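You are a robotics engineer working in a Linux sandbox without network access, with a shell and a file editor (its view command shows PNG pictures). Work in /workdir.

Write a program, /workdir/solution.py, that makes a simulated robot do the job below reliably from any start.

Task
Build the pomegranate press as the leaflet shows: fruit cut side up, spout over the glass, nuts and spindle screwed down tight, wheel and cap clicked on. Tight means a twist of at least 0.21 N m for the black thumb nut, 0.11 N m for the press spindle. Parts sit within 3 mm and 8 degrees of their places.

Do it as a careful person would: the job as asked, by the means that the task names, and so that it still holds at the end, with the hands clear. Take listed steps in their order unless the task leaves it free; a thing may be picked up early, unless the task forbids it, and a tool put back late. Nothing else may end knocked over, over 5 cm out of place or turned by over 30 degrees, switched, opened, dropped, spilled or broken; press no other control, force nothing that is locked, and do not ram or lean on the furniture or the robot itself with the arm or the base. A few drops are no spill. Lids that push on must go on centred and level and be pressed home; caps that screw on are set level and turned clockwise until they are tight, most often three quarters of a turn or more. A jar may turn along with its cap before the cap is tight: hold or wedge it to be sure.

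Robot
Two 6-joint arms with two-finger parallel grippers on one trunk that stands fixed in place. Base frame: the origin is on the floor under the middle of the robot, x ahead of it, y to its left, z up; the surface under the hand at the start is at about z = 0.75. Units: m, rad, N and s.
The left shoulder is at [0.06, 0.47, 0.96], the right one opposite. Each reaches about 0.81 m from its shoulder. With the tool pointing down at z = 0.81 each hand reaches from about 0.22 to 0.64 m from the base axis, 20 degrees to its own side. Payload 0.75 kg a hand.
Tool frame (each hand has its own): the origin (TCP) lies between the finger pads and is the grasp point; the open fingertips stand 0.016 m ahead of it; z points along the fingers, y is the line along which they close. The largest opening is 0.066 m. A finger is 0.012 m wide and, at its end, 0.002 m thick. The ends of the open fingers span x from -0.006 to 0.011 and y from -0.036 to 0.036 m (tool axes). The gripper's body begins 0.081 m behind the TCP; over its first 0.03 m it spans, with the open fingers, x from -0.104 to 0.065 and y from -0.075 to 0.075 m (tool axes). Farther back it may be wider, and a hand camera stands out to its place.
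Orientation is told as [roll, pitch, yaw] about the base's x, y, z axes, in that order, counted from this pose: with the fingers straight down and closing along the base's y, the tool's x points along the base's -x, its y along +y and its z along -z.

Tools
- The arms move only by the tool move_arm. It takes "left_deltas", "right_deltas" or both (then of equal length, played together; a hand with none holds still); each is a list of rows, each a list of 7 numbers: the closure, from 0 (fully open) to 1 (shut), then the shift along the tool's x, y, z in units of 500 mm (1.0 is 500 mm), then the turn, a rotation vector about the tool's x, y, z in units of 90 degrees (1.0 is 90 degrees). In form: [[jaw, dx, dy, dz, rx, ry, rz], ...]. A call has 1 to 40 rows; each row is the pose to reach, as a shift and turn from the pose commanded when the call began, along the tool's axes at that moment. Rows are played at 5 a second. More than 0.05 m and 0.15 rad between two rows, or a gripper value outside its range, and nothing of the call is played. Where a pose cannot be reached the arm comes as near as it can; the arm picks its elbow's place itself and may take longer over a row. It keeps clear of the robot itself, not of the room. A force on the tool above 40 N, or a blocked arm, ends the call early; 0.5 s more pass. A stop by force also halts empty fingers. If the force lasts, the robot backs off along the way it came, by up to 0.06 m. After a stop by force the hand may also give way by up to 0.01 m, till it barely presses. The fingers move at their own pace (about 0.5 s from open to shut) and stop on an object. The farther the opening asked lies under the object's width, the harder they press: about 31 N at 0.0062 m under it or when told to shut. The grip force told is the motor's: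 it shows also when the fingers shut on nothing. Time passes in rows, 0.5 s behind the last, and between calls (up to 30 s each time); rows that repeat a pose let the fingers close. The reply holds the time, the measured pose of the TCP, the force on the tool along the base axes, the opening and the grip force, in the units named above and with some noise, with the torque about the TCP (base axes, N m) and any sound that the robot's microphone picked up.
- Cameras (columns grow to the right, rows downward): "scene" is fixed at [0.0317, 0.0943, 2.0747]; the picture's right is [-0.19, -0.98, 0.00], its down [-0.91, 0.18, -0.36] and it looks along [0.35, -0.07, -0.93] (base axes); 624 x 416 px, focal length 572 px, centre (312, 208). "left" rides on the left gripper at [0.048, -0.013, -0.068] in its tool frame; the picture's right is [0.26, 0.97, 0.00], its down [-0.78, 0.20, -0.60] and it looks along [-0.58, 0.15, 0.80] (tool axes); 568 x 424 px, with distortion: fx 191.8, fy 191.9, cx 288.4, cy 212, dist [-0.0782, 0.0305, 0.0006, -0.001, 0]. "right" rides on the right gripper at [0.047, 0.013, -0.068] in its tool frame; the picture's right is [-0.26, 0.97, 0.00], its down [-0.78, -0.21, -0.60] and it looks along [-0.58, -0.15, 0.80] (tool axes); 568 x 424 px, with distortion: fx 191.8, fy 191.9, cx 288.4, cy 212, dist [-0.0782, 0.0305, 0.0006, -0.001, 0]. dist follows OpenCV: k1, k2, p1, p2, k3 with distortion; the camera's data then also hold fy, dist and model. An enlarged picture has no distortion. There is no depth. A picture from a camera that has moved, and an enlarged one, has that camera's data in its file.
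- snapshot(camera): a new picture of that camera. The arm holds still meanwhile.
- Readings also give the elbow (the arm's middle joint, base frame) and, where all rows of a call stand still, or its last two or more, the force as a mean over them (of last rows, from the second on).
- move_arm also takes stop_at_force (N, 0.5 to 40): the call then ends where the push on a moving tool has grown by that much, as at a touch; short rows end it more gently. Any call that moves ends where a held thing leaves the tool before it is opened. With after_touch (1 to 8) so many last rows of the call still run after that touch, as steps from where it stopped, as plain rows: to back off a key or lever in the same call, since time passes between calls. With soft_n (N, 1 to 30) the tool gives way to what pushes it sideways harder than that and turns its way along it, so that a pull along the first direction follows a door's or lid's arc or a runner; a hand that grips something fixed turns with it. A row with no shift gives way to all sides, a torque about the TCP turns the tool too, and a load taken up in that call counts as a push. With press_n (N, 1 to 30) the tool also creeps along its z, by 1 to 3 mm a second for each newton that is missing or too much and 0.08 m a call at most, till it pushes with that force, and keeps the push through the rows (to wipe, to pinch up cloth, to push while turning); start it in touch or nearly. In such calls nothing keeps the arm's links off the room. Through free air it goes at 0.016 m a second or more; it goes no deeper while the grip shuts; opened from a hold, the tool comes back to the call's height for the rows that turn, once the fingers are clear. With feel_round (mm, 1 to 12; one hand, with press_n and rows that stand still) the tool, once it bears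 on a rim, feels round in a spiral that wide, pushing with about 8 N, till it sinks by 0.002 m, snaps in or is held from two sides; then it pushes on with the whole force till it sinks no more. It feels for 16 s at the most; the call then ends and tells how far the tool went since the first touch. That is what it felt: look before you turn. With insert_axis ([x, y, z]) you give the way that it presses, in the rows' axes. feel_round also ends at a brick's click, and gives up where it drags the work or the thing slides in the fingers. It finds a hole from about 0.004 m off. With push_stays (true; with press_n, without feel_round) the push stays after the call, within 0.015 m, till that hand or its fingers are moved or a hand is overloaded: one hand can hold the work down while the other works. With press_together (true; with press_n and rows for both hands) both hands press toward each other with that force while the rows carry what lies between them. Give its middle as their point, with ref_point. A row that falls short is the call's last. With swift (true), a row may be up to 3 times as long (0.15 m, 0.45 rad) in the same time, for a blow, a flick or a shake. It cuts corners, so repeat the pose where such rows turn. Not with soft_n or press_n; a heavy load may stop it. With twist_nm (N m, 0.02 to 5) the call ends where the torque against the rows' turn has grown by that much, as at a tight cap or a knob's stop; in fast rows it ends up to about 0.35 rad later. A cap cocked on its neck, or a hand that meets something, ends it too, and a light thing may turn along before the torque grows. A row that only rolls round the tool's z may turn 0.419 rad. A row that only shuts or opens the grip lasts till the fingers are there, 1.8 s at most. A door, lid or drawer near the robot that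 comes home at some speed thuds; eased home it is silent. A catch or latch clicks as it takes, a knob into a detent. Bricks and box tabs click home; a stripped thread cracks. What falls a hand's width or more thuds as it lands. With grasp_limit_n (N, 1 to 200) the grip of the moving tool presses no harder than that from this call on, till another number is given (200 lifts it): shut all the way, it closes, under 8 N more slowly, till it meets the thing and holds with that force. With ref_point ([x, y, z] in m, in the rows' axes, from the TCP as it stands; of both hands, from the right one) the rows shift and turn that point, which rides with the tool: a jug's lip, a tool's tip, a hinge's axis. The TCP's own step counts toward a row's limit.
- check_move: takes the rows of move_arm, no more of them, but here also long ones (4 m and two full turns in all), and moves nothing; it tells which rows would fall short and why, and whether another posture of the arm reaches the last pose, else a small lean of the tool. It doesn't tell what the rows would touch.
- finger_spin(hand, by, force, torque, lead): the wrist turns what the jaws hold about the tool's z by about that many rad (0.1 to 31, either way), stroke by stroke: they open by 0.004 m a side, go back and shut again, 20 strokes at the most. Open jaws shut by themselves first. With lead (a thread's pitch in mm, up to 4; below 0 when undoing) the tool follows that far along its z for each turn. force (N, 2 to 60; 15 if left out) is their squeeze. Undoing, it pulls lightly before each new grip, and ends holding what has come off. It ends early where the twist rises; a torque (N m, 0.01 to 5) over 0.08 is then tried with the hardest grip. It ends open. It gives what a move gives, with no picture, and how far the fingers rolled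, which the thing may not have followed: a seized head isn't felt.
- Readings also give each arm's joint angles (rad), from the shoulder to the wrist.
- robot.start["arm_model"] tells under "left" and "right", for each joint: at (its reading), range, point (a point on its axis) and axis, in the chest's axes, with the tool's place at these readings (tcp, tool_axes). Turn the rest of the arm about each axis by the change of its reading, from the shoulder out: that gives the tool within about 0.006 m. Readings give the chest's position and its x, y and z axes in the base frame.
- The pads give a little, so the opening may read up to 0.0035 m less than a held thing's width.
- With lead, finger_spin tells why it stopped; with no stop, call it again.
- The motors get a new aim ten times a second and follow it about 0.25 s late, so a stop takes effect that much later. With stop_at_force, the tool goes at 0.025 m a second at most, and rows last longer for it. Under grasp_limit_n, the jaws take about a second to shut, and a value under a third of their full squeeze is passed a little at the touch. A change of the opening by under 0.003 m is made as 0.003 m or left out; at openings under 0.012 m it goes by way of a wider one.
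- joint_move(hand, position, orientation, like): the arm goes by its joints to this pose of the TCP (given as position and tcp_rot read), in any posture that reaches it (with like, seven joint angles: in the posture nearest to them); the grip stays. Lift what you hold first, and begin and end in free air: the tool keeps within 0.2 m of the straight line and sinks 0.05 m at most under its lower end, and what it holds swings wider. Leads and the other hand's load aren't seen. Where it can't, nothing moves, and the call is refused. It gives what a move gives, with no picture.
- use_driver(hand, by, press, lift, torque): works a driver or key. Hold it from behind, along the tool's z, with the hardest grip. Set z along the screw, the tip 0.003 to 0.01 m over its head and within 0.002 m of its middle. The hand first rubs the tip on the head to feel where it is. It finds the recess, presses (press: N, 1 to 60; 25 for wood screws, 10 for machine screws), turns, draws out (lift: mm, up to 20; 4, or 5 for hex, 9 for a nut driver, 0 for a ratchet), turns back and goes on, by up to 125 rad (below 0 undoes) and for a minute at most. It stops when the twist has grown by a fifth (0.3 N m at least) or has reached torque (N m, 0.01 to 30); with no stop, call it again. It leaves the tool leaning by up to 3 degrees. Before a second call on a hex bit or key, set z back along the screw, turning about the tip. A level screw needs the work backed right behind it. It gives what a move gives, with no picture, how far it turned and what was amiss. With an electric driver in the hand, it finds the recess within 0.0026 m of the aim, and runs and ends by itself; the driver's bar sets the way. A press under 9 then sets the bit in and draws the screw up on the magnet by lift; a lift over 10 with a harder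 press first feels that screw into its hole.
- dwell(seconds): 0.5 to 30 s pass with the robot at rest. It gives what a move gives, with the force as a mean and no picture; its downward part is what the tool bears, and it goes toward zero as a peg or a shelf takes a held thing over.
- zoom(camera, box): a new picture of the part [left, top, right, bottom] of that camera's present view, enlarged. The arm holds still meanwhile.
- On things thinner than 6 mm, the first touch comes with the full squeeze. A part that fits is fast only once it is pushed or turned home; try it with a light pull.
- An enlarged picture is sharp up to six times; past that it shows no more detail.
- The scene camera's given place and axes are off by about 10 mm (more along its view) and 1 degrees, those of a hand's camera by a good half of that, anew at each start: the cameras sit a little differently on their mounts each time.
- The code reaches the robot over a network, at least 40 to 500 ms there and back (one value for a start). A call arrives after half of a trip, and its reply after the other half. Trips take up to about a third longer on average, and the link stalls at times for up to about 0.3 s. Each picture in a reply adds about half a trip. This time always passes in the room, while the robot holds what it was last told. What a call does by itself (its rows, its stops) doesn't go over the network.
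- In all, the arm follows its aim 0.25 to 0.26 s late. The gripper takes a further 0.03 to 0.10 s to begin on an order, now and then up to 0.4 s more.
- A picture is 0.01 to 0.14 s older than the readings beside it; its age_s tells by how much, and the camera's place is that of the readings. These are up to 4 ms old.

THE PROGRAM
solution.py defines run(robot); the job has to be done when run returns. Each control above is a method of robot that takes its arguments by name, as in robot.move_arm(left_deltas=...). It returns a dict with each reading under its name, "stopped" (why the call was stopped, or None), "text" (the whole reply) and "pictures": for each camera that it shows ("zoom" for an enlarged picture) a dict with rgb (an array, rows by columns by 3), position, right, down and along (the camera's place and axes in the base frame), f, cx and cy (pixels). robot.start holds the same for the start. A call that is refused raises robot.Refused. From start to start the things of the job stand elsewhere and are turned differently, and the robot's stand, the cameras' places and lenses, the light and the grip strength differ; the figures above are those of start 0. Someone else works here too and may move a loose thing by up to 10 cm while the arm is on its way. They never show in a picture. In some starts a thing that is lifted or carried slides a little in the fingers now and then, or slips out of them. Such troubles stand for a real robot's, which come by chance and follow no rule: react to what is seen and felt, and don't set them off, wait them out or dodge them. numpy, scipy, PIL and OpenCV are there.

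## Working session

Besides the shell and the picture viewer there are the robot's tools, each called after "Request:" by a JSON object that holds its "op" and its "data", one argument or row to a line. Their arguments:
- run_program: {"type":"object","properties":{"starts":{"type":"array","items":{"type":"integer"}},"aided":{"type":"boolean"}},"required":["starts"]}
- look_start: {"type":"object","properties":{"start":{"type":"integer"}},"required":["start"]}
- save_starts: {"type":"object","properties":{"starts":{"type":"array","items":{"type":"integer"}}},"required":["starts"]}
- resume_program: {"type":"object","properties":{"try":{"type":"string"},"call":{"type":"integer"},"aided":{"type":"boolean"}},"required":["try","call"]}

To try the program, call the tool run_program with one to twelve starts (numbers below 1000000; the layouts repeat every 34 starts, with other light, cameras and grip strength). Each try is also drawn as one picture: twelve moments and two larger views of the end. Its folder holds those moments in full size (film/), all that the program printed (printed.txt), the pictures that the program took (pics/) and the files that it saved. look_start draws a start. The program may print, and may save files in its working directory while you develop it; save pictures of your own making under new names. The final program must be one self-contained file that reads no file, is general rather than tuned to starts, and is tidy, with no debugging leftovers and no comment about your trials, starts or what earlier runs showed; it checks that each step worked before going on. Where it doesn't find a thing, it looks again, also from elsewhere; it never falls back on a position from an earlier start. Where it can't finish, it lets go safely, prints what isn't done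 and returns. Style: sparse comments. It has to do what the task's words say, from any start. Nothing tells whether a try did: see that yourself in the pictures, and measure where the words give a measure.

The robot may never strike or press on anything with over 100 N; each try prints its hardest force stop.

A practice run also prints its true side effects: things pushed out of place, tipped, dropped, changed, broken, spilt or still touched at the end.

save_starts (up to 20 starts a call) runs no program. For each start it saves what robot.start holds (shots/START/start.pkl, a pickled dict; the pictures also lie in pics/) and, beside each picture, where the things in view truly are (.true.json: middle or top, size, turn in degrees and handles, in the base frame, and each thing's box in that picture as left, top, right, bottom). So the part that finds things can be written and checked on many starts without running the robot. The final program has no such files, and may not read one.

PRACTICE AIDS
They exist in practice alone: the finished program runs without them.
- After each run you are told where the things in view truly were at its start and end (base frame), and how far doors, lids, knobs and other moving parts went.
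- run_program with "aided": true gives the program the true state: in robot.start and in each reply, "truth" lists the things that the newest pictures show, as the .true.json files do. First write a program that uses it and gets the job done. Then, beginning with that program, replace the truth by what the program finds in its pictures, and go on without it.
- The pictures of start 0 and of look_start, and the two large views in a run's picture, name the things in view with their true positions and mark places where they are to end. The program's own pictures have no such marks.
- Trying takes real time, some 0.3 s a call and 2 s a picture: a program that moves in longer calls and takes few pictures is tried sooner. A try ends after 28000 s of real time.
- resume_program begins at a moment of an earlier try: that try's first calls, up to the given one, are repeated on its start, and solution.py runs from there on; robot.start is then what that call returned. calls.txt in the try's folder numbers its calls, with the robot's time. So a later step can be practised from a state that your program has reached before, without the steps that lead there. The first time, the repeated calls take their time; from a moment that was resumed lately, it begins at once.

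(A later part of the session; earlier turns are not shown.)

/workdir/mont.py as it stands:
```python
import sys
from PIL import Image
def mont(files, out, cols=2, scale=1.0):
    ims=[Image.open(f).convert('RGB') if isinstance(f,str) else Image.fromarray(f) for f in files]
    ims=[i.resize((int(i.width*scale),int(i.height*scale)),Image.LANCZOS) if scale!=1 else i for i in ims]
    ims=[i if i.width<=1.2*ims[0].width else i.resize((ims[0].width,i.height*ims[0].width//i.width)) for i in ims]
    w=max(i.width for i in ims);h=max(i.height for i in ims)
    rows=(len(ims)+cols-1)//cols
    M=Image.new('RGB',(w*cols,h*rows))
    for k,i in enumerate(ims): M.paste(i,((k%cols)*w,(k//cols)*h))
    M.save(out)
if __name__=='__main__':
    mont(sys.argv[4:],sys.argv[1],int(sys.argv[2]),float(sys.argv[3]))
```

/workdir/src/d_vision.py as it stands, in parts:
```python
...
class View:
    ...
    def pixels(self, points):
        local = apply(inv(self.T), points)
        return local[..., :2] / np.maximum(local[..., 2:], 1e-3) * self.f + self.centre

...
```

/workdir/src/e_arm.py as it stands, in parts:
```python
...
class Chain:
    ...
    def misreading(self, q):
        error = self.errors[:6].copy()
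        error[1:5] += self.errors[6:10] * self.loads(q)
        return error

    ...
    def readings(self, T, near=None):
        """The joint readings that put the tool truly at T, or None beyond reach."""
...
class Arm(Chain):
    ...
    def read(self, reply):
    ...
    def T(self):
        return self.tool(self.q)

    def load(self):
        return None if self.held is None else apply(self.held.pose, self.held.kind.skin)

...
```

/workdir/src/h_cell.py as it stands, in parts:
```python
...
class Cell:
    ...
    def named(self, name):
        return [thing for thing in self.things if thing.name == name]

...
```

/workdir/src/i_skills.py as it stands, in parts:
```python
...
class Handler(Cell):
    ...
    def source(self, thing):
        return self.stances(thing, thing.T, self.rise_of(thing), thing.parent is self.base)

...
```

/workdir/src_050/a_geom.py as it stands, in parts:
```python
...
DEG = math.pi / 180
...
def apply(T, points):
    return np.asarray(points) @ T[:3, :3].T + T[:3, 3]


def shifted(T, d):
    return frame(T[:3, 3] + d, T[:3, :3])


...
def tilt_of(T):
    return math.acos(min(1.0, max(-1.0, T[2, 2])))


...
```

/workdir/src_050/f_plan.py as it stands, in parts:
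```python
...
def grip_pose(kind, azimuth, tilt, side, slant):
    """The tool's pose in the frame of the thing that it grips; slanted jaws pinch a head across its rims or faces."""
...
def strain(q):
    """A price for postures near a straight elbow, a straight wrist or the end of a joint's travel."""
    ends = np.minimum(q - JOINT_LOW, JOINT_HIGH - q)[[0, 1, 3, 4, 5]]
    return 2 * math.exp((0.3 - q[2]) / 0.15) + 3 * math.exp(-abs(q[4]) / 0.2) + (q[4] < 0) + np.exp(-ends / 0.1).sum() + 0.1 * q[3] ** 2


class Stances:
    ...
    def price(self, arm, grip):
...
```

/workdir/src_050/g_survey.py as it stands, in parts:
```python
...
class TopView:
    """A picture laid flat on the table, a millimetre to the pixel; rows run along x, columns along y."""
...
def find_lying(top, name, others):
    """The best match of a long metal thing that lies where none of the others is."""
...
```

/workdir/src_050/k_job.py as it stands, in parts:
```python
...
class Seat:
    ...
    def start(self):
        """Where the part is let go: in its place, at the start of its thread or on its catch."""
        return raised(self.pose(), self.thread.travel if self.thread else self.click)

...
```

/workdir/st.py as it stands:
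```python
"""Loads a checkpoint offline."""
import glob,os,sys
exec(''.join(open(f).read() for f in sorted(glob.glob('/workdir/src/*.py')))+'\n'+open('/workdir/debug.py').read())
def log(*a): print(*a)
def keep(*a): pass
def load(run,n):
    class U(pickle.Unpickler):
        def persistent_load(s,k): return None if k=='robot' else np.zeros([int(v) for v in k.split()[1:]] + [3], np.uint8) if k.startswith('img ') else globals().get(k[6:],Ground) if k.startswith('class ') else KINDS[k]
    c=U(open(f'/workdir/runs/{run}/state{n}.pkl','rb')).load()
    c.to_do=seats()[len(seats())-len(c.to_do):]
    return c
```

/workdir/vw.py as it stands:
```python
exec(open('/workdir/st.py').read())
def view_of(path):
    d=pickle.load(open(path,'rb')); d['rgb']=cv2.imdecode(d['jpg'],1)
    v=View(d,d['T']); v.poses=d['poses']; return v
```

View /workdir/v/a.png

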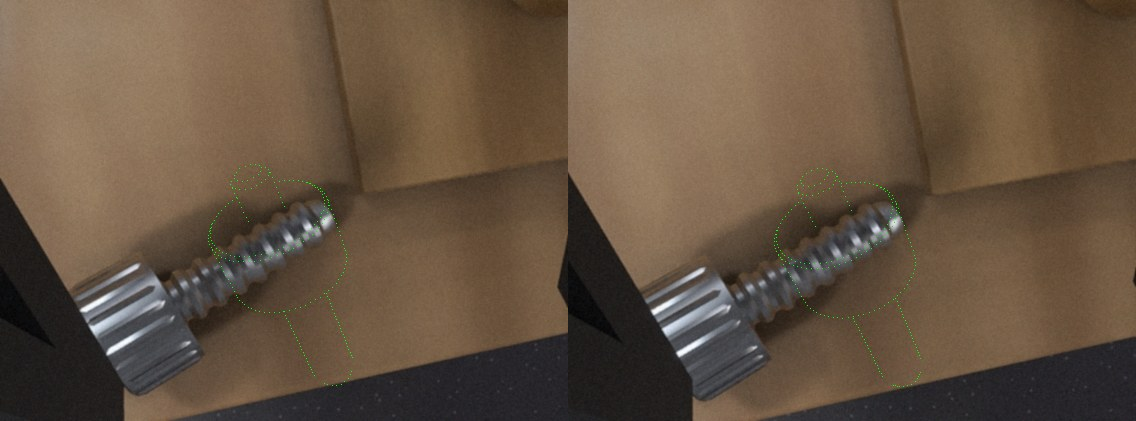

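```bash
cd /workdir; export OMP_NUM_THREADS=1 OPENBLAS_NUM_THREADS=1; grep 'found lying' runs/050_start72/log.txt | uniq -c | head -4; cat > t.py <<'E'
exec(open('vw.py').read())
c=load('050_start72',931); top=TopView(view_of('runs/050_start72/k/189_over.pkl'))
others=[t for t in c.things if t.T is not None and t.name!='spindle']
got=[]; mm=match_metal
def match_metal(s,*a):
    f=mm(s,*a); got.append(s[0][1]); print(np.round(np.array(a[1][:2])*1e3),'%.2f'%f.score,apply(f.T,(0,0,.046))*1e3,round(tilt_of(f.T)/DEG),round(math.atan2(f.T[1,2],f.T[0,2])/DEG)); return f
find_lying(top,'spindle',others)
u=top.view.pixels(np.array([[.428,-.349,.762]]))[0].astype(int); s=np.s_[u[1]-90:u[1]+90,u[0]-90:u[0]+90]
cv2.imwrite('v/a.png',cv2.resize(np.hstack([top.view.rgb[s][...,::-1],np.dstack([np.uint8(got[0][s]*127+128)]*3)]),None,fx=2.5,fy=2.5))
E
python t.py
```

```text
      1 found lying spindle 0.42 [ 458.6 -352.5  753.5] tilt 76
      1 found lying spindle 0.45 [ 749.1 -377.9  759.8] tilt 84
      1 found lying spindle 0.45 [ 745.  -370.7  764.5] tilt 89
      1 found lying spindle 0.45 [ 742.1 -383.2  756.9] tilt 79
[415. 447.] 0.27 [415.5 450.5 764.7] 87 -2
[415. 447.] 0.24 [405.4 452.5 765.2] 85 135
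[415. 447.] 0.24 [409.6 443.7 765.2] 85 -124
[415. 447.] 0.24 [409.7 443.7 765.1] 85 -123
[ 447. -338.] 0.28 [ 445.9 -327.4  764.9] 69 101
[ 447. -338.] 0.40 [ 446.7 -333.7  765.1] 61 104
[ 447. -338.] 0.39 [ 445.2 -334.1  764.7] 61 108
[ 447. -338.] 0.16 [ 441.2 -341.9  765.2] 92 -69
```

View /workdir/v/a.png

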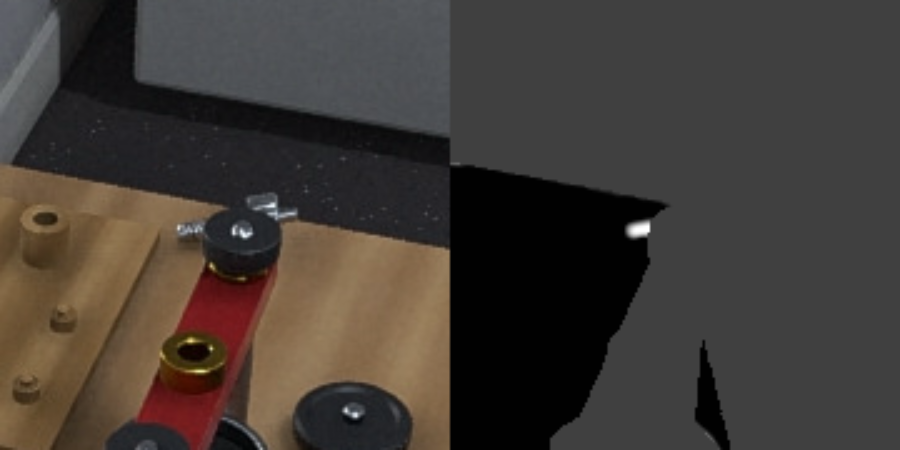

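```bash
cd /workdir; export OMP_NUM_THREADS=1 OPENBLAS_NUM_THREADS=1; grep -n 'JOINT_LOW' src/e_arm.py | head -2; sed -n '/    def joints(/,/^class FixedCamera/p' src/e_arm.py | grep -v '^$' | head -64; cat > t.py <<'E'
exec(open('vw.py').read())
np.set_printoptions(precision=3)
c=load('050_start74',286); a=c.arms[0]; print(a.q,a.readings(a.T,a.q),a.readings(a.T),a.misreading(a.q))
t=c.named('pan')[0]; g=t.T@grip_pose(t.kind,math.pi,0,-1,0); print(a.readings(g),strain(a.readings(g)))
E
python t.py
```

```text
7:JOINT_LOW = np.array([-3.0, -1.78, 0.1, -3.0, -1.8, -3.0])
93:        return q if bent and (q > JOINT_LOW).all() and (q < JOINT_HIGH).all() else None
    def joints(self, T, near=None):
        w = T[:3, 3] - T[:3, 2] * TOOL_LENGTH - self.shoulder
        upper, crank = norm(UPPER_ARM), math.atan2(UPPER_ARM[0], UPPER_ARM[2])
        cosine = (w @ w - upper ** 2 - FOREARM ** 2) / (2 * upper * FOREARM)
        if abs(cosine) > 1:
            return None
        bend, azimuth = math.acos(cosine), math.atan2(w[1], w[0])
        lift = math.atan2(math.hypot(w[0], w[1]), w[2]) - math.atan2(FOREARM * math.sin(bend), upper + FOREARM * cosine)
        M = (rz(azimuth) @ ry(lift + bend)).T @ T[:3, :3]
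        roll, spin = math.atan2(M[1, 2], M[0, 2]), math.atan2(M[2, 1], -M[2, 0])
        pitch = math.acos(min(1.0, max(-1.0, M[2, 2])))
        if abs(wrap(roll - (0 if near is None else self.sign * near[3]))) > (2.2 if near is None else math.pi / 2):
            roll, pitch, spin = wrap(roll + math.pi), -pitch, wrap(spin + math.pi)
        return np.array([self.sign * azimuth, lift - crank, bend + crank, self.sign * roll, pitch, self.sign * spin])
    def loads(self, q):
        """The torque of the arm's own weight on the four joints that sag."""
        T, points, axes = self.links(q)
        masses = np.array([0.35 * points[1] + 0.65 * points[2], (points[2] + points[3]) / 2,
                           points[3] + 0.07 * T[:3, 2] - 0.015 * T[:3, 0]])
        borne = np.array([[0.8, 0.8, 0.9], [0, 0.8, 0.9], [0, 0, 0.9], [0, 0, 0.9]])
        arms = borne @ masses - borne.sum(1)[:, None] * points[1:5]
        return 9.81 * (arms[:, 0] * axes[1:5, 1] - arms[:, 1] * axes[1:5, 0])
    def misreading(self, q):
        error = self.errors[:6].copy()
        error[1:5] += self.errors[6:10] * self.loads(q)
        return error
    @property
    def mount(self):
        return nudged(self.nominal_mount, self.errors[10:])
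    def tool(self, q):
        """Where the tool truly is at these joint readings."""
        return self.links(q + self.misreading(q))[0]
    def readings(self, T, near=None):
        """The joint readings that put the tool truly at T, or None beyond reach."""
        q = self.joints(T, near)
        if q is None:
            return None
        q = q - self.misreading(q - self.errors[:6])
        bent = q[2] > math.atan2(UPPER_ARM[0], UPPER_ARM[2]) + 0.17
        return q if bent and (q > JOINT_LOW).all() and (q < JOINT_HIGH).all() else None
    def camera(self, q):
        """The camera's true pose, and how it moves with each of the errors."""
        T, points, axes = self.links(q + self.misreading(q))
        C = T @ self.mount
        J = np.r_[np.cross(axes, C[:3, 3] - points).T, axes.T]
        return C, np.c_[J, J[:, 1:5] * self.loads(q), np.kron(np.eye(2), T[:3, :3])]
class FixedCamera:
[ 0.175  0.608  1.553 -0.008  0.962  3.009] None None [-0.003 -0.003  0.01  -0.005  0.014 -0.001]
[0.173 0.66  1.588 0.005 0.872 2.997] 1.0104531140643276
```

```bash
cd /workdir; export OMP_NUM_THREADS=1 OPENBLAS_NUM_THREADS=1; sed -n 4,12p src/e_arm.py; cat > t.py <<'E'
exec(open('vw.py').read())
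np.set_printoptions(precision=3)
print([j['range'] for j in pickle.load(open('shots/0/start.pkl','rb'))['arm_model']['left']['joints']])
c=load('050_start68',295); t=c.named('disc')[0]; print(t.T[:3,3],c.base.T[:3,3]); T0=t.T.copy()
for s in (0,.6,.8,.9,1):
    t.T=shifted(T0,s*np.array([.079,.028,0])); S=c.source(t); a=c.arms[0]
    print(s,[(k,round(float(min(S.price(a,grip_pose(t.kind,az*DEG,k*DEG,1,0)) for az in range(0,360,5))),1)) for k in (-72,-65,-60,-55,-50,-41,41,50,55,60,65)])
E
python t.py; grep -B8 -m1 'TROUBLE' runs/050_start68/log.txt | cut -c1-120; python mont.py v/a.png 2 0.4 $(ls runs/050_start68/k/*over.jpg | tail -1) $(ls runs/050_start69/k/*over.jpg | tail -1)
```

```text
TOOL_LENGTH = 0.1997
UPPER_ARM, FOREARM = np.array([0.06, 0.0, 0.3]), 0.3
JOINT_LOW = np.array([-3.0, -1.78, 0.1, -3.0, -1.8, -3.0])
JOINT_HIGH = np.array([3.0, 1.2, 3.05, 3.0, 2.16, 3.0])
DEAD_BAND = np.array([2.5, 5.2, 5.4, 1.8, 2.6, 1.5]) * 1e-3
FULL_OPENING = 0.066
DOWN = np.diag([-1.0, 1.0, -1.0])

plan disc [(5.6, False), (5.7, False), (5.9, False), (6.0, False)]
pick disc left az 150 tilt -32 1
    left [366.1 442.5 945. ] w 66.1 F [-4.3  0.7 -0.8] 
    left [696.2 280.8 799.1] w 66.1 F [-11.6   2.6   1.8] 
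    left [724.5 271.6 795.3] w 66.1 F [-7.6  1.3  1.4] 
  wider 0.05 0.12 n 293 149 [-44.6  -8.1   7.4   0.   -1.1   0. ]
  [k 65]
  sight disc score 0.05 n 293 surprise 0.0 [-0.1  0.4  0.3 -0.  -0.  -0. ]
TROUBLE the disc is not where it wasTraceback (most recent call last):
  File "/workdir/t.py", line 3, in <module>
    print([j['range'] for j in pickle.load(open('shots/0/start.pkl','rb'))['arm_model']['left']['joints']])
                               ~~~~~~~~~~~~~~~~~~~~~~~~~~~~~~~~~~~~~~~~~~~~~~~~~~~~~~~~~~~~~~~~^^^^^^^^^^
KeyError: 'joints'
```

View /workdir/v/a.png

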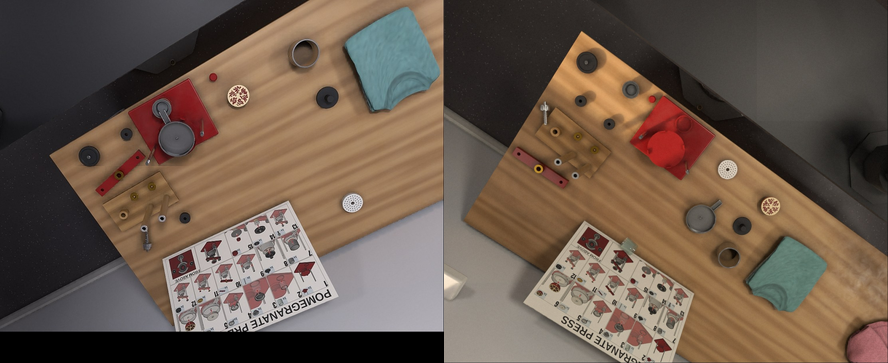

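```bash
cd /workdir && ls && wc -l src/*.py && cat build.py && cat m_run.py && cat stop.txt resume.txt; ls runs | tail -5
```

```text
L
S
__pycache__
acc.py
build.py
cal0.pkl
cal1_0.pkl
cal1_14.pkl
cal1_7.pkl
calall.pkl
debug.py
dev.py
ed.py
exc.py
exp1.py
fitarm.py
fr.pkl
fr.py
fr2.py
fr3.py
fr4.py
kin.py
lay.py
ld.py
m_collect.py
m_enter.py
m_exp.py
m_exp2.py
m_fric.py
m_run.py
meas.py
mont.py
ov.py
p1.py
p2.py
p3.py
pics
plot.py
resume.txt
runs
servo.py
sfm.py
shots
sim.py
sim_extra.py
solution.py
sp.py
src
src_031
src_042
src_043
src_044
src_046
src_049
src_050
st.py
start0
stop.txt
t.py
t0.txt
t1.txt
t2.py
t_cal.py
t_cal2.py
t_cal3.py
t_fing.py
t_fing2.py
t_insp.py
t_insp2.py
t_survey.py
tmp.pkl
tr.py
v
vw.py
   132 src/a_geom.py
   119 src/b_shapes.py
   178 src/c_models.py
   243 src/d_vision.py
   379 src/e_arm.py
   215 src/f_plan.py
   294 src/g_survey.py
   258 src/h_cell.py
   252 src/i_skills.py
   195 src/j1_drag.py
   179 src/j2_fit.py
    65 src/j3_screw.py
   185 src/k_job.py
  2694 total
"""build.py [extra.py ...]: development build; build.py final: the clean program."""
import glob,sys,re
final=sys.argv[1:]==['final']
text=''.join(open(f).read() for f in sorted(glob.glob('/workdir/src/*.py')))
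if final:
    text=''.join(l for l in text.splitlines(True) if not l.rstrip().endswith('#DBG'))
else:
    text+='\n\n'+open('/workdir/debug.py').read()+''.join('\n\n'+open(f).read() for f in sys.argv[1:])
compile(text,'solution.py','exec')
open('/workdir/solution.py','w').write(text)
print(len(text.splitlines()),'lines')
def run(robot):
    c = begin(robot)
    stop = open('/workdir/stop.txt').read().strip()
    old = Builder.step
    def step(s):
        if s.to_do[0].name == stop: raise SystemError('stop')
        return old(s)
    Builder.step = step
    try:
        c.build()
        c.stand_back()
        log('FINISHED', [s.name for s in c.to_do])
    except Exception as e:
        log('ENDED', [f.name for f in traceback.extract_tb(e.__traceback__)][2:], repr(e), traceback.extract_tb(e.__traceback__)[-1].lineno)
none
046_start53 620
050_start75
050_start76
050_start77
050_start78
050_start79
```

```bash
cd /workdir && cat src/e_arm.py
```

```text
# ---------------------------------------------------------------- arms

TOOL_LENGTH = 0.1997
UPPER_ARM, FOREARM = np.array([0.06, 0.0, 0.3]), 0.3
JOINT_LOW = np.array([-3.0, -1.78, 0.1, -3.0, -1.8, -3.0])
JOINT_HIGH = np.array([3.0, 1.2, 3.05, 3.0, 2.16, 3.0])
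DEAD_BAND = np.array([2.5, 5.2, 5.4, 1.8, 2.6, 1.5]) * 1e-3
FULL_OPENING = 0.066
DOWN = np.diag([-1.0, 1.0, -1.0])


def camera_pose(picture):
    u, _, v = np.linalg.svd(np.stack([picture["right"], picture["down"], picture["along"]], 1))
    return frame(picture["position"], u @ v)


class Chain:
    """The geometry of one arm, with the errors of its joint readings and of its camera's mount."""

    def __init__(self, side, start):
        self.side, self.sign = side, 1 if side == "right" else -1
        self.shoulder = np.array([0.06, -0.47 * self.sign, 0.96])
        self.nominal_mount = inv(self.read_pose(start)) @ camera_pose(start["pictures"][side])
        self.guess = np.r_[np.zeros(7), -3e-3, np.zeros(8)]
        self.errors = self.guess.copy()
        self.doubt = np.diag(np.r_[np.array([25, 15, 20, 45, 35, 35, 0.5, 3, 7, 5]) * 1e-3, np.zeros(6)])
        self.doubt[10:, 10:] = spread([4, 4, 10], 0.5, self.nominal_mount[:3, :3])

    def read_pose(self, reply):
        turn = Rotation.from_euler("xyz", reply[self.side + "_tcp_rot"]).as_matrix()
        return frame(reply[self.side + "_position"], turn @ DOWN)

    def links(self, q):
        """The tool's pose, and a point on each joint's axis and that axis."""
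        s = self.sign
        waist = rz(s * q[0])
        upper = waist @ ry(q[1])
        fore = upper @ ry(q[2])
        roll = fore @ rz(s * q[3])
        pitch = roll @ ry(q[4])
        elbow = self.shoulder + upper @ UPPER_ARM
        wrist = elbow + fore[:, 2] * FOREARM
        points = np.array([self.shoulder, self.shoulder, elbow, wrist, wrist, wrist])
        axes = np.array([s * UP, waist[:, 1], waist[:, 1], s * fore[:, 2], roll[:, 1], s * pitch[:, 2]])
        return frame(wrist + pitch[:, 2] * TOOL_LENGTH, pitch @ rz(s * q[5])), points, axes

    def joints(self, T, near=None):
        w = T[:3, 3] - T[:3, 2] * TOOL_LENGTH - self.shoulder
        upper, crank = norm(UPPER_ARM), math.atan2(UPPER_ARM[0], UPPER_ARM[2])
        cosine = (w @ w - upper ** 2 - FOREARM ** 2) / (2 * upper * FOREARM)
        if abs(cosine) > 1:
            return None
        bend, azimuth = math.acos(cosine), math.atan2(w[1], w[0])
        lift = math.atan2(math.hypot(w[0], w[1]), w[2]) - math.atan2(FOREARM * math.sin(bend), upper + FOREARM * cosine)
        M = (rz(azimuth) @ ry(lift + bend)).T @ T[:3, :3]
        roll, spin = math.atan2(M[1, 2], M[0, 2]), math.atan2(M[2, 1], -M[2, 0])
        pitch = math.acos(min(1.0, max(-1.0, M[2, 2])))
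        if abs(wrap(roll - (0 if near is None else self.sign * near[3]))) > (2.2 if near is None else math.pi / 2):
            roll, pitch, spin = wrap(roll + math.pi), -pitch, wrap(spin + math.pi)
        return np.array([self.sign * azimuth, lift - crank, bend + crank, self.sign * roll, pitch, self.sign * spin])

    def loads(self, q):
        """The torque of the arm's own weight on the four joints that sag."""
        T, points, axes = self.links(q)
        masses = np.array([0.35 * points[1] + 0.65 * points[2], (points[2] + points[3]) / 2,
                           points[3] + 0.07 * T[:3, 2] - 0.015 * T[:3, 0]])
        borne = np.array([[0.8, 0.8, 0.9], [0, 0.8, 0.9], [0, 0, 0.9], [0, 0, 0.9]])
        arms = borne @ masses - borne.sum(1)[:, None] * points[1:5]
        return 9.81 * (arms[:, 0] * axes[1:5, 1] - arms[:, 1] * axes[1:5, 0])

    def misreading(self, q):
        error = self.errors[:6].copy()
        error[1:5] += self.errors[6:10] * self.loads(q)
        return error

    @property
    def mount(self):
        return nudged(self.nominal_mount, self.errors[10:])

    def tool(self, q):
        """Where the tool truly is at these joint readings."""
        return self.links(q + self.misreading(q))[0]

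    def readings(self, T, near=None):
        """The joint readings that put the tool truly at T, or None beyond reach."""
        q = self.joints(T, near)
        if q is None:
            return None
        q = q - self.misreading(q - self.errors[:6])
        bent = q[2] > math.atan2(UPPER_ARM[0], UPPER_ARM[2]) + 0.17
        return q if bent and (q > JOINT_LOW).all() and (q < JOINT_HIGH).all() else None

    def camera(self, q):
        """The camera's true pose, and how it moves with each of the errors."""
        T, points, axes = self.links(q + self.misreading(q))
        C = T @ self.mount
        J = np.r_[np.cross(axes, C[:3, 3] - points).T, axes.T]
        return C, np.c_[J, J[:, 1:5] * self.loads(q), np.kron(np.eye(2), T[:3, :3])]


class FixedCamera:
    def __init__(self, picture):
        self.lens, self.nominal = picture, camera_pose(picture)
        self.guess, self.errors = np.zeros(6), np.zeros(6)
        self.doubt = spread([10, 10, 25], 1.0, self.nominal[:3, :3])

    def camera(self, _):
        return nudged(self.nominal, self.errors), np.eye(6)


class Calibration:
    """Fits the errors of both arms and all three cameras to sightings of the base and of the fingers."""

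    def __init__(self, devices):
        self.devices, self.sightings, self.places = devices, [], []
        ends = np.cumsum([len(d.guess) for d in devices])
        self.slots = {d: slice(end - len(d.guess), end) for d, end in zip(devices, ends)}
        self.size = ends[-1]
        self.covariance = None

    def new_place(self, T):
        self.places.append(level(T))
        self.solve()

    def chain_of(self, device, q, place):
        """The camera's pose, the target's pose, and how the target as seen strays from it with each unknown."""
        C, motion = device.camera(q)
        J = np.zeros((6, self.size + 6 * len(self.places)))
        if place is None:
            target, motion = C @ inv(device.mount), motion * (np.arange(motion.shape[1]) >= 10)
        else:
            target = self.places[place]
            J[:, self.size + 6 * place:self.size + 6 * place + 6] = -np.eye(6)
        J[:, self.slots[device]] = lever(C[:3, 3], target[:3, 3]) @ motion
        return C, target, J

    def doubt(self, device, q, place):
        C, target, J = self.chain_of(device, q, place)
        slack = lever(C[:3, 3], target[:3, 3]) @ spread(0.5, 0.15)
        return root(J @ self.covariance @ J.T + slack @ slack.T)

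    def add(self, device, q, place, view, fit):
        M = lever(view.eye, fit.T[:3, 3])
        floor = M @ (spread(0.25, 0.05) if place is not None else spread(0.15, 0.1))
        if isinstance(device, FixedCamera):
            floor = spread(0.3, 0.05)
        info = fit.info @ np.linalg.inv(np.eye(6) + floor @ floor.T @ fit.info)
        weight = root((info + info.T) / 2).T @ np.kron(np.eye(2), view.T[:3, :3])
        self.sightings.append((device, q, place, inv(view.T) @ fit.T, weight))
        self.solve()

    def weed(self):
        self.sightings = [s for s, misfit in zip(self.sightings, self.misfits) if misfit < 5]
        self.solve()

    def solve(self):
        n = self.size + 6 * len(self.places)
        flat = 1 / np.array([0.1, 0.1, 0.7 * MM, 0.03 * DEG, 0.03 * DEG, 0.5]) ** 2
        for step in range(6):
            H, g = np.zeros((n, n)), np.zeros(n)
            for device, slot in self.slots.items():
                H[slot, slot] = np.linalg.inv(device.doubt @ device.doubt.T)
                g[slot] = H[slot, slot] @ (device.guess - device.errors)
            for k, T in enumerate(self.places):
                slot = slice(self.size + 6 * k, self.size + 6 * k + 6)
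                H[slot, slot] = np.diag(flat)
                g[slot] = flat * offset(T, level(T))
            self.misfits = []
            for device, q, place, seen, weight in self.sightings:
                C, target, J = self.chain_of(device, q, place)
                W = weight @ np.kron(np.eye(2), C[:3, :3].T)
                r, J = W @ offset(target, C @ seen), W @ J
                trust = 1 / (1 + r @ r / 25) if step > 1 else 1.0
                H += trust * J.T @ J
                g -= trust * J.T @ r
                self.misfits.append(norm(r))
            self.covariance = np.linalg.inv(H)
            change = self.covariance @ g
            for device, slot in self.slots.items():
                device.errors = device.errors + change[slot]
            self.places = [nudged(T, d) for T, d in zip(self.places, change[self.size:].reshape(-1, 6))]


class Arm(Chain):
    """Moves one arm by wanted joint readings, leading each joint by the dead band of its friction."""

    def __init__(self, robot, side):
        super().__init__(side, robot.start)
        self.robot, self.lens = robot, robot.start["pictures"][side]
        self.lag, self.jaw = np.zeros(6), 0.0
        self.held, self.as_taken, self.gripped, self.clicked = None, None, 0.0, False
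        self.read(robot.start)

    def read(self, reply):
        near = np.delete(np.array(reply[self.side + "_joint angles"], float), 2)
        q = self.joints(self.read_pose(reply), near)
        self.q = near if q is None or np.abs(q - near).max() > 0.1 else q
        self.opening = reply[self.side + "_grip_width"]
        self.force = np.array(reply[self.side + "_contact_force"])
        self.reply = reply
        self.clicked |= any(sound in reply["text"].partition("heard:")[2] for sound in ("snap", "click"))
        log(f"    {self.side} {self.T[:3, 3] * 1e3} w {self.opening * 1e3:.1f} F {self.force} {said(reply)}")  #DBG

    @property
    def T(self):
        return self.tool(self.q)

    def load(self):
        return None if self.held is None else apply(self.held.pose, self.held.kind.skin)

    def band(self, q):
        """How far each joint trails its aim for its friction, which grows with its load."""
        return DEAD_BAND + np.r_[0, np.abs(self.loads(q)[:2]) * (1.05e-3, 0.5e-3), 0, 0, 0]

    def rows(self, path):
        """The rows that take the arm through these joint readings, and the joint aim that they end on."""
        origin = inv(self.links(self.q + self.lag)[0])
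        lead, last, rows = self.lag, self.q, []
        for q in path:
            band = self.band(q)
            lead = np.clip(lead, -band, band)
            pace = np.minimum(np.abs(q - last) / 1.5e-3, 1 if norm(q - last) < 0.04 else 0.5)
            lead = lead + (band * np.sign(q - last) - lead) * pace
            T, last = origin @ self.links(q + lead)[0], q
            rows.append([self.jaw, *(T[:3, 3] / 0.5), *(rotvec(T[:3, :3]) / (math.pi / 2))])
        return rows, last + lead

    def took(self, reply, aim=None, free=False):
        self.read(reply)
        short = f"{self.side} hand out of reach" in reply["text"]
        self.lag = np.zeros(6) if aim is None or short or reply["stopped"] else aim - self.q
        if self.held and (self.opening < 0.5 * self.gripped or "left the tool" in str(reply["stopped"])):
            thing, self.held = self.held, None
            thing.lose("has left the fingers")
        if aim is not None and not reply["stopped"] and (short or free):
            miss = offset(self.links(self.q)[0], self.links(aim)[0])
            if norm(miss[:3]) > 0.035 or norm(miss[3:]) > 0.15:
                raise Trouble(f"the {self.side} arm has fallen short of its way")

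    def relax(self, share=1.0, dragged=0):
        """A free joint trails its aim by its dead band if it was just dragged along, and never by more."""
        band = self.band(self.q)
        self.lag += share * (np.where(dragged, dragged * band, np.clip(self.lag, -band, band)) - self.lag)

    def play(self, path, free=True, **options):
        while path:
            turn = np.cumsum(norm(np.diff([self.q] + path, axis=0)))
            count = max(1, min(40, int((turn < 2.2).sum())))
            part, path, before = path[:count], path[count:], self.q
            rows, aim = self.rows(part)
            lag = self.lag.copy()  #DBG
            self.took(self.robot.move_arm(**{self.side + "_deltas": rows}, **options), aim, free)
            moved(self, count, free, before, lag, part, aim)  #DBG
            if self.reply["stopped"]:
                if free and "stop_at_force" not in options:
                    raise Trouble(f"the {self.side} arm was stopped: {self.reply['stopped']}")
                return
            if free:
                went, least = (self.q - part[-6], 5e-3) if count > 5 else (self.q - before, 0.8e-3)
                way = np.sign(aim - part[-1])
                self.relax(min(0.25 + 1.5 * turn[count - 1], 1), way * (way * went > least))

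    def paced(self, legs, speed):
        """One joint reading per row along the legs, easing in and out of each."""
        path = []
        for leg in (leg for leg in legs if len(leg) > 1):
            poses = [self.links(q)[0] for q in leg]
            moves = np.array([offset(A, B) for A, B in zip(poses, poses[1:])])
            swings = np.abs(np.diff(leg, axis=0)) / 0.14
            # With the elbow nearly straight, its friction reads as a large force on the tool.
            swings[:, 1:3] *= np.maximum(1.3 / (np.array(leg)[1:, 2:3] - 0.15), 1)
            cost = np.max([norm(moves[:, :3]) / speed, norm(moves[:, 3:]) / 0.1, swings.max(1)], 0)
            marks = np.r_[0, np.cumsum(cost + 1e-9)]
            if marks[-1] < 0.01:
                continue
            count = int(marks[-1] + 2.0)
            strides = np.minimum(1, 0.4 * np.minimum(np.arange(count) + 1, count - np.arange(count)))
            while strides.sum() < marks[-1]:
                strides = np.insert(strides, count // 2, 1)
            stops = np.cumsum(strides) / strides.sum() * marks[-1]
            path += list(np.array([np.interp(stops, marks, joint) for joint in np.transpose(leg)]).T)
        return path

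    def follow(self, legs, speed=0.032, **options):
        path = self.paced(legs, speed)
        if path:
            self.play(path + path[-1:], **options)

    def leg(self, q, B, turns=0):
        """Joint readings from q to the pose B, the wrist going straight and the tool turning about the vertical."""
        A = self.tool(q)
        swing = yaw_of(B @ inv(A)) + turns * math.tau
        lean = rotvec(rz(-swing) @ B[:3, :3] @ A[:3, :3].T)
        start, end = (T[:3, 3] - T[:3, 2] * TOOL_LENGTH for T in (A, B))
        count = int(max(norm(end - start) / 0.012, (abs(swing) + norm(lean)) / 0.07)) + 1
        path = [q]
        for s in np.arange(1, count + 1) / count:
            R = rz(s * swing) @ rot(s * lean) @ A[:3, :3]
            q = self.readings(frame(start + s * (end - start) + R[:, 2] * TOOL_LENGTH, R), q)
            if q is None or np.abs(q - path[-1]).max() > 0.45:
                return None
            path.append(q)
        return path

    def line(self, T, speed=0.02, **options):
        leg = self.leg(self.q, T)
        if leg is None:
            raise Trouble(f"the {self.side} arm cannot go there")
        self.follow([leg], speed, **options)

    def stray(self, T, point):
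        """What is left to go to T, told at a point that rides with the tool."""
        now = self.T
        return np.r_[apply(T, point) - apply(now, point), rotvec(T[:3, :3] @ now[:3, :3].T)]

    def settle(self, T, point=(0, 0, 0.01), within=0.6 * MM, rise=0.0, slack=1.5 * MM, tries=5):
        """Closes in on T in small steps, coming down from `rise` above it, till the point is in place."""
        for step in range(tries):
            gap = self.stray(T, point)
            if norm(gap[:2]) < within and abs(gap[2]) < slack and norm(gap[3:]) < 0.8 * DEG:
                break
            if gap[2] < -slack:
                gap[2] = min(gap[2] + max(0.0, rise - (step + 1) * 2 * MM), 0)
            elif gap[2] < slack:
                gap[2] = -0.3 * MM
            gap[3:] *= 0.6
            now = self.T
            q = self.readings(nudged(now, lever(apply(now, point), now[:3, 3]) @ gap), self.q)
            if q is None:
                break
            self.play([q, q])
        log(f"settle {step} {np.round(self.stray(T, point) / np.repeat([MM, DEG], 3), 1)}")  #DBG
        return norm(self.stray(T, point)[:2])

    def roll(self, angle, step, lead=0.0, **options):
        """Turns the tool about its own axis, advancing by `lead` a turn; tells how far the wrist has gone."""
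        turns = np.linspace(0, angle, math.ceil(abs(angle) / step) + 1)
        rows = [[self.jaw, 0, 0, a / math.tau * lead / 0.5, 0, 0, a / (math.pi / 2)] for a in turns[1:]]
        before, aim = self.q[5], self.q + self.lag
        ahead = self.joints(self.links(aim)[0] @ frame((0, 0, angle / math.tau * lead)), aim)
        aim = np.r_[(aim if ahead is None else ahead)[:5], aim[5] + self.sign * angle]
        self.took(self.robot.move_arm(**{self.side + "_deltas": rows}, **options), aim)
        return self.sign * (self.q[5] - before)

    def set_jaw(self, opening, force=None):
        self.jaw = float(np.clip(1 - opening / FULL_OPENING, 0, 1))
        options = {} if force is None else {"grasp_limit_n": force}
        self.read(self.robot.move_arm(**{self.side + "_deltas": [[self.jaw, 0, 0, 0, 0, 0, 0]] * (1 if force is None else 2)}, **options))

    def look(self, points, margin=1.15):
        """An enlarged picture of the hand's camera that takes in these points."""
        lens, size = self.lens, np.array(self.lens["rgb"].shape[1::-1])
        local = apply(inv(self.camera(self.q)[0]), points)
        slope = np.clip(local[:, :2] / np.maximum(local[:, 2:], 0.02), -1.3, 1.3)
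        r2 = np.minimum((slope ** 2).sum(1, keepdims=True), 1.5)
        pixels = slope * (1 + lens["dist"][0] * r2 + lens["dist"][1] * r2 ** 2) * lens["f"] + (lens["cx"], lens["cy"])
        share = np.clip((np.ptp(pixels, axis=0) * margin / size).max(), 1 / 6, 0.75)
        corner = np.clip((pixels.min(0) + pixels.max(0) - share * size) / 2, 0, (1 - share) * size)
        window = [int(v) for v in (*corner, *(corner + share * size))]
        for _ in range(3):
            before = self.links(self.q)[0]
            reply = self.robot.zoom(camera=self.side, box=window)
            picture = reply["pictures"]["zoom"]
            seen = camera_pose(picture) @ inv(self.nominal_mount)
            q = self.joints(seen, self.q)
            self.q = self.q if q is None else q
            if norm(offset(before, seen)[:3]) < 0.5 * MM:
                break
        return View(picture, self.camera(self.q)[0])

    def covers(self, points):
        """Which of these points, given in the tool's frame, lie in the picture of the hand's camera."""
        local = apply(inv(self.mount), points)
        return (np.abs(local[:, :2]) < (1.15, 0.95) * local[:, 2:]).all(1)

    def blockers(self):
        return [(fingers(self.opening, 1.5), self.T)]
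```

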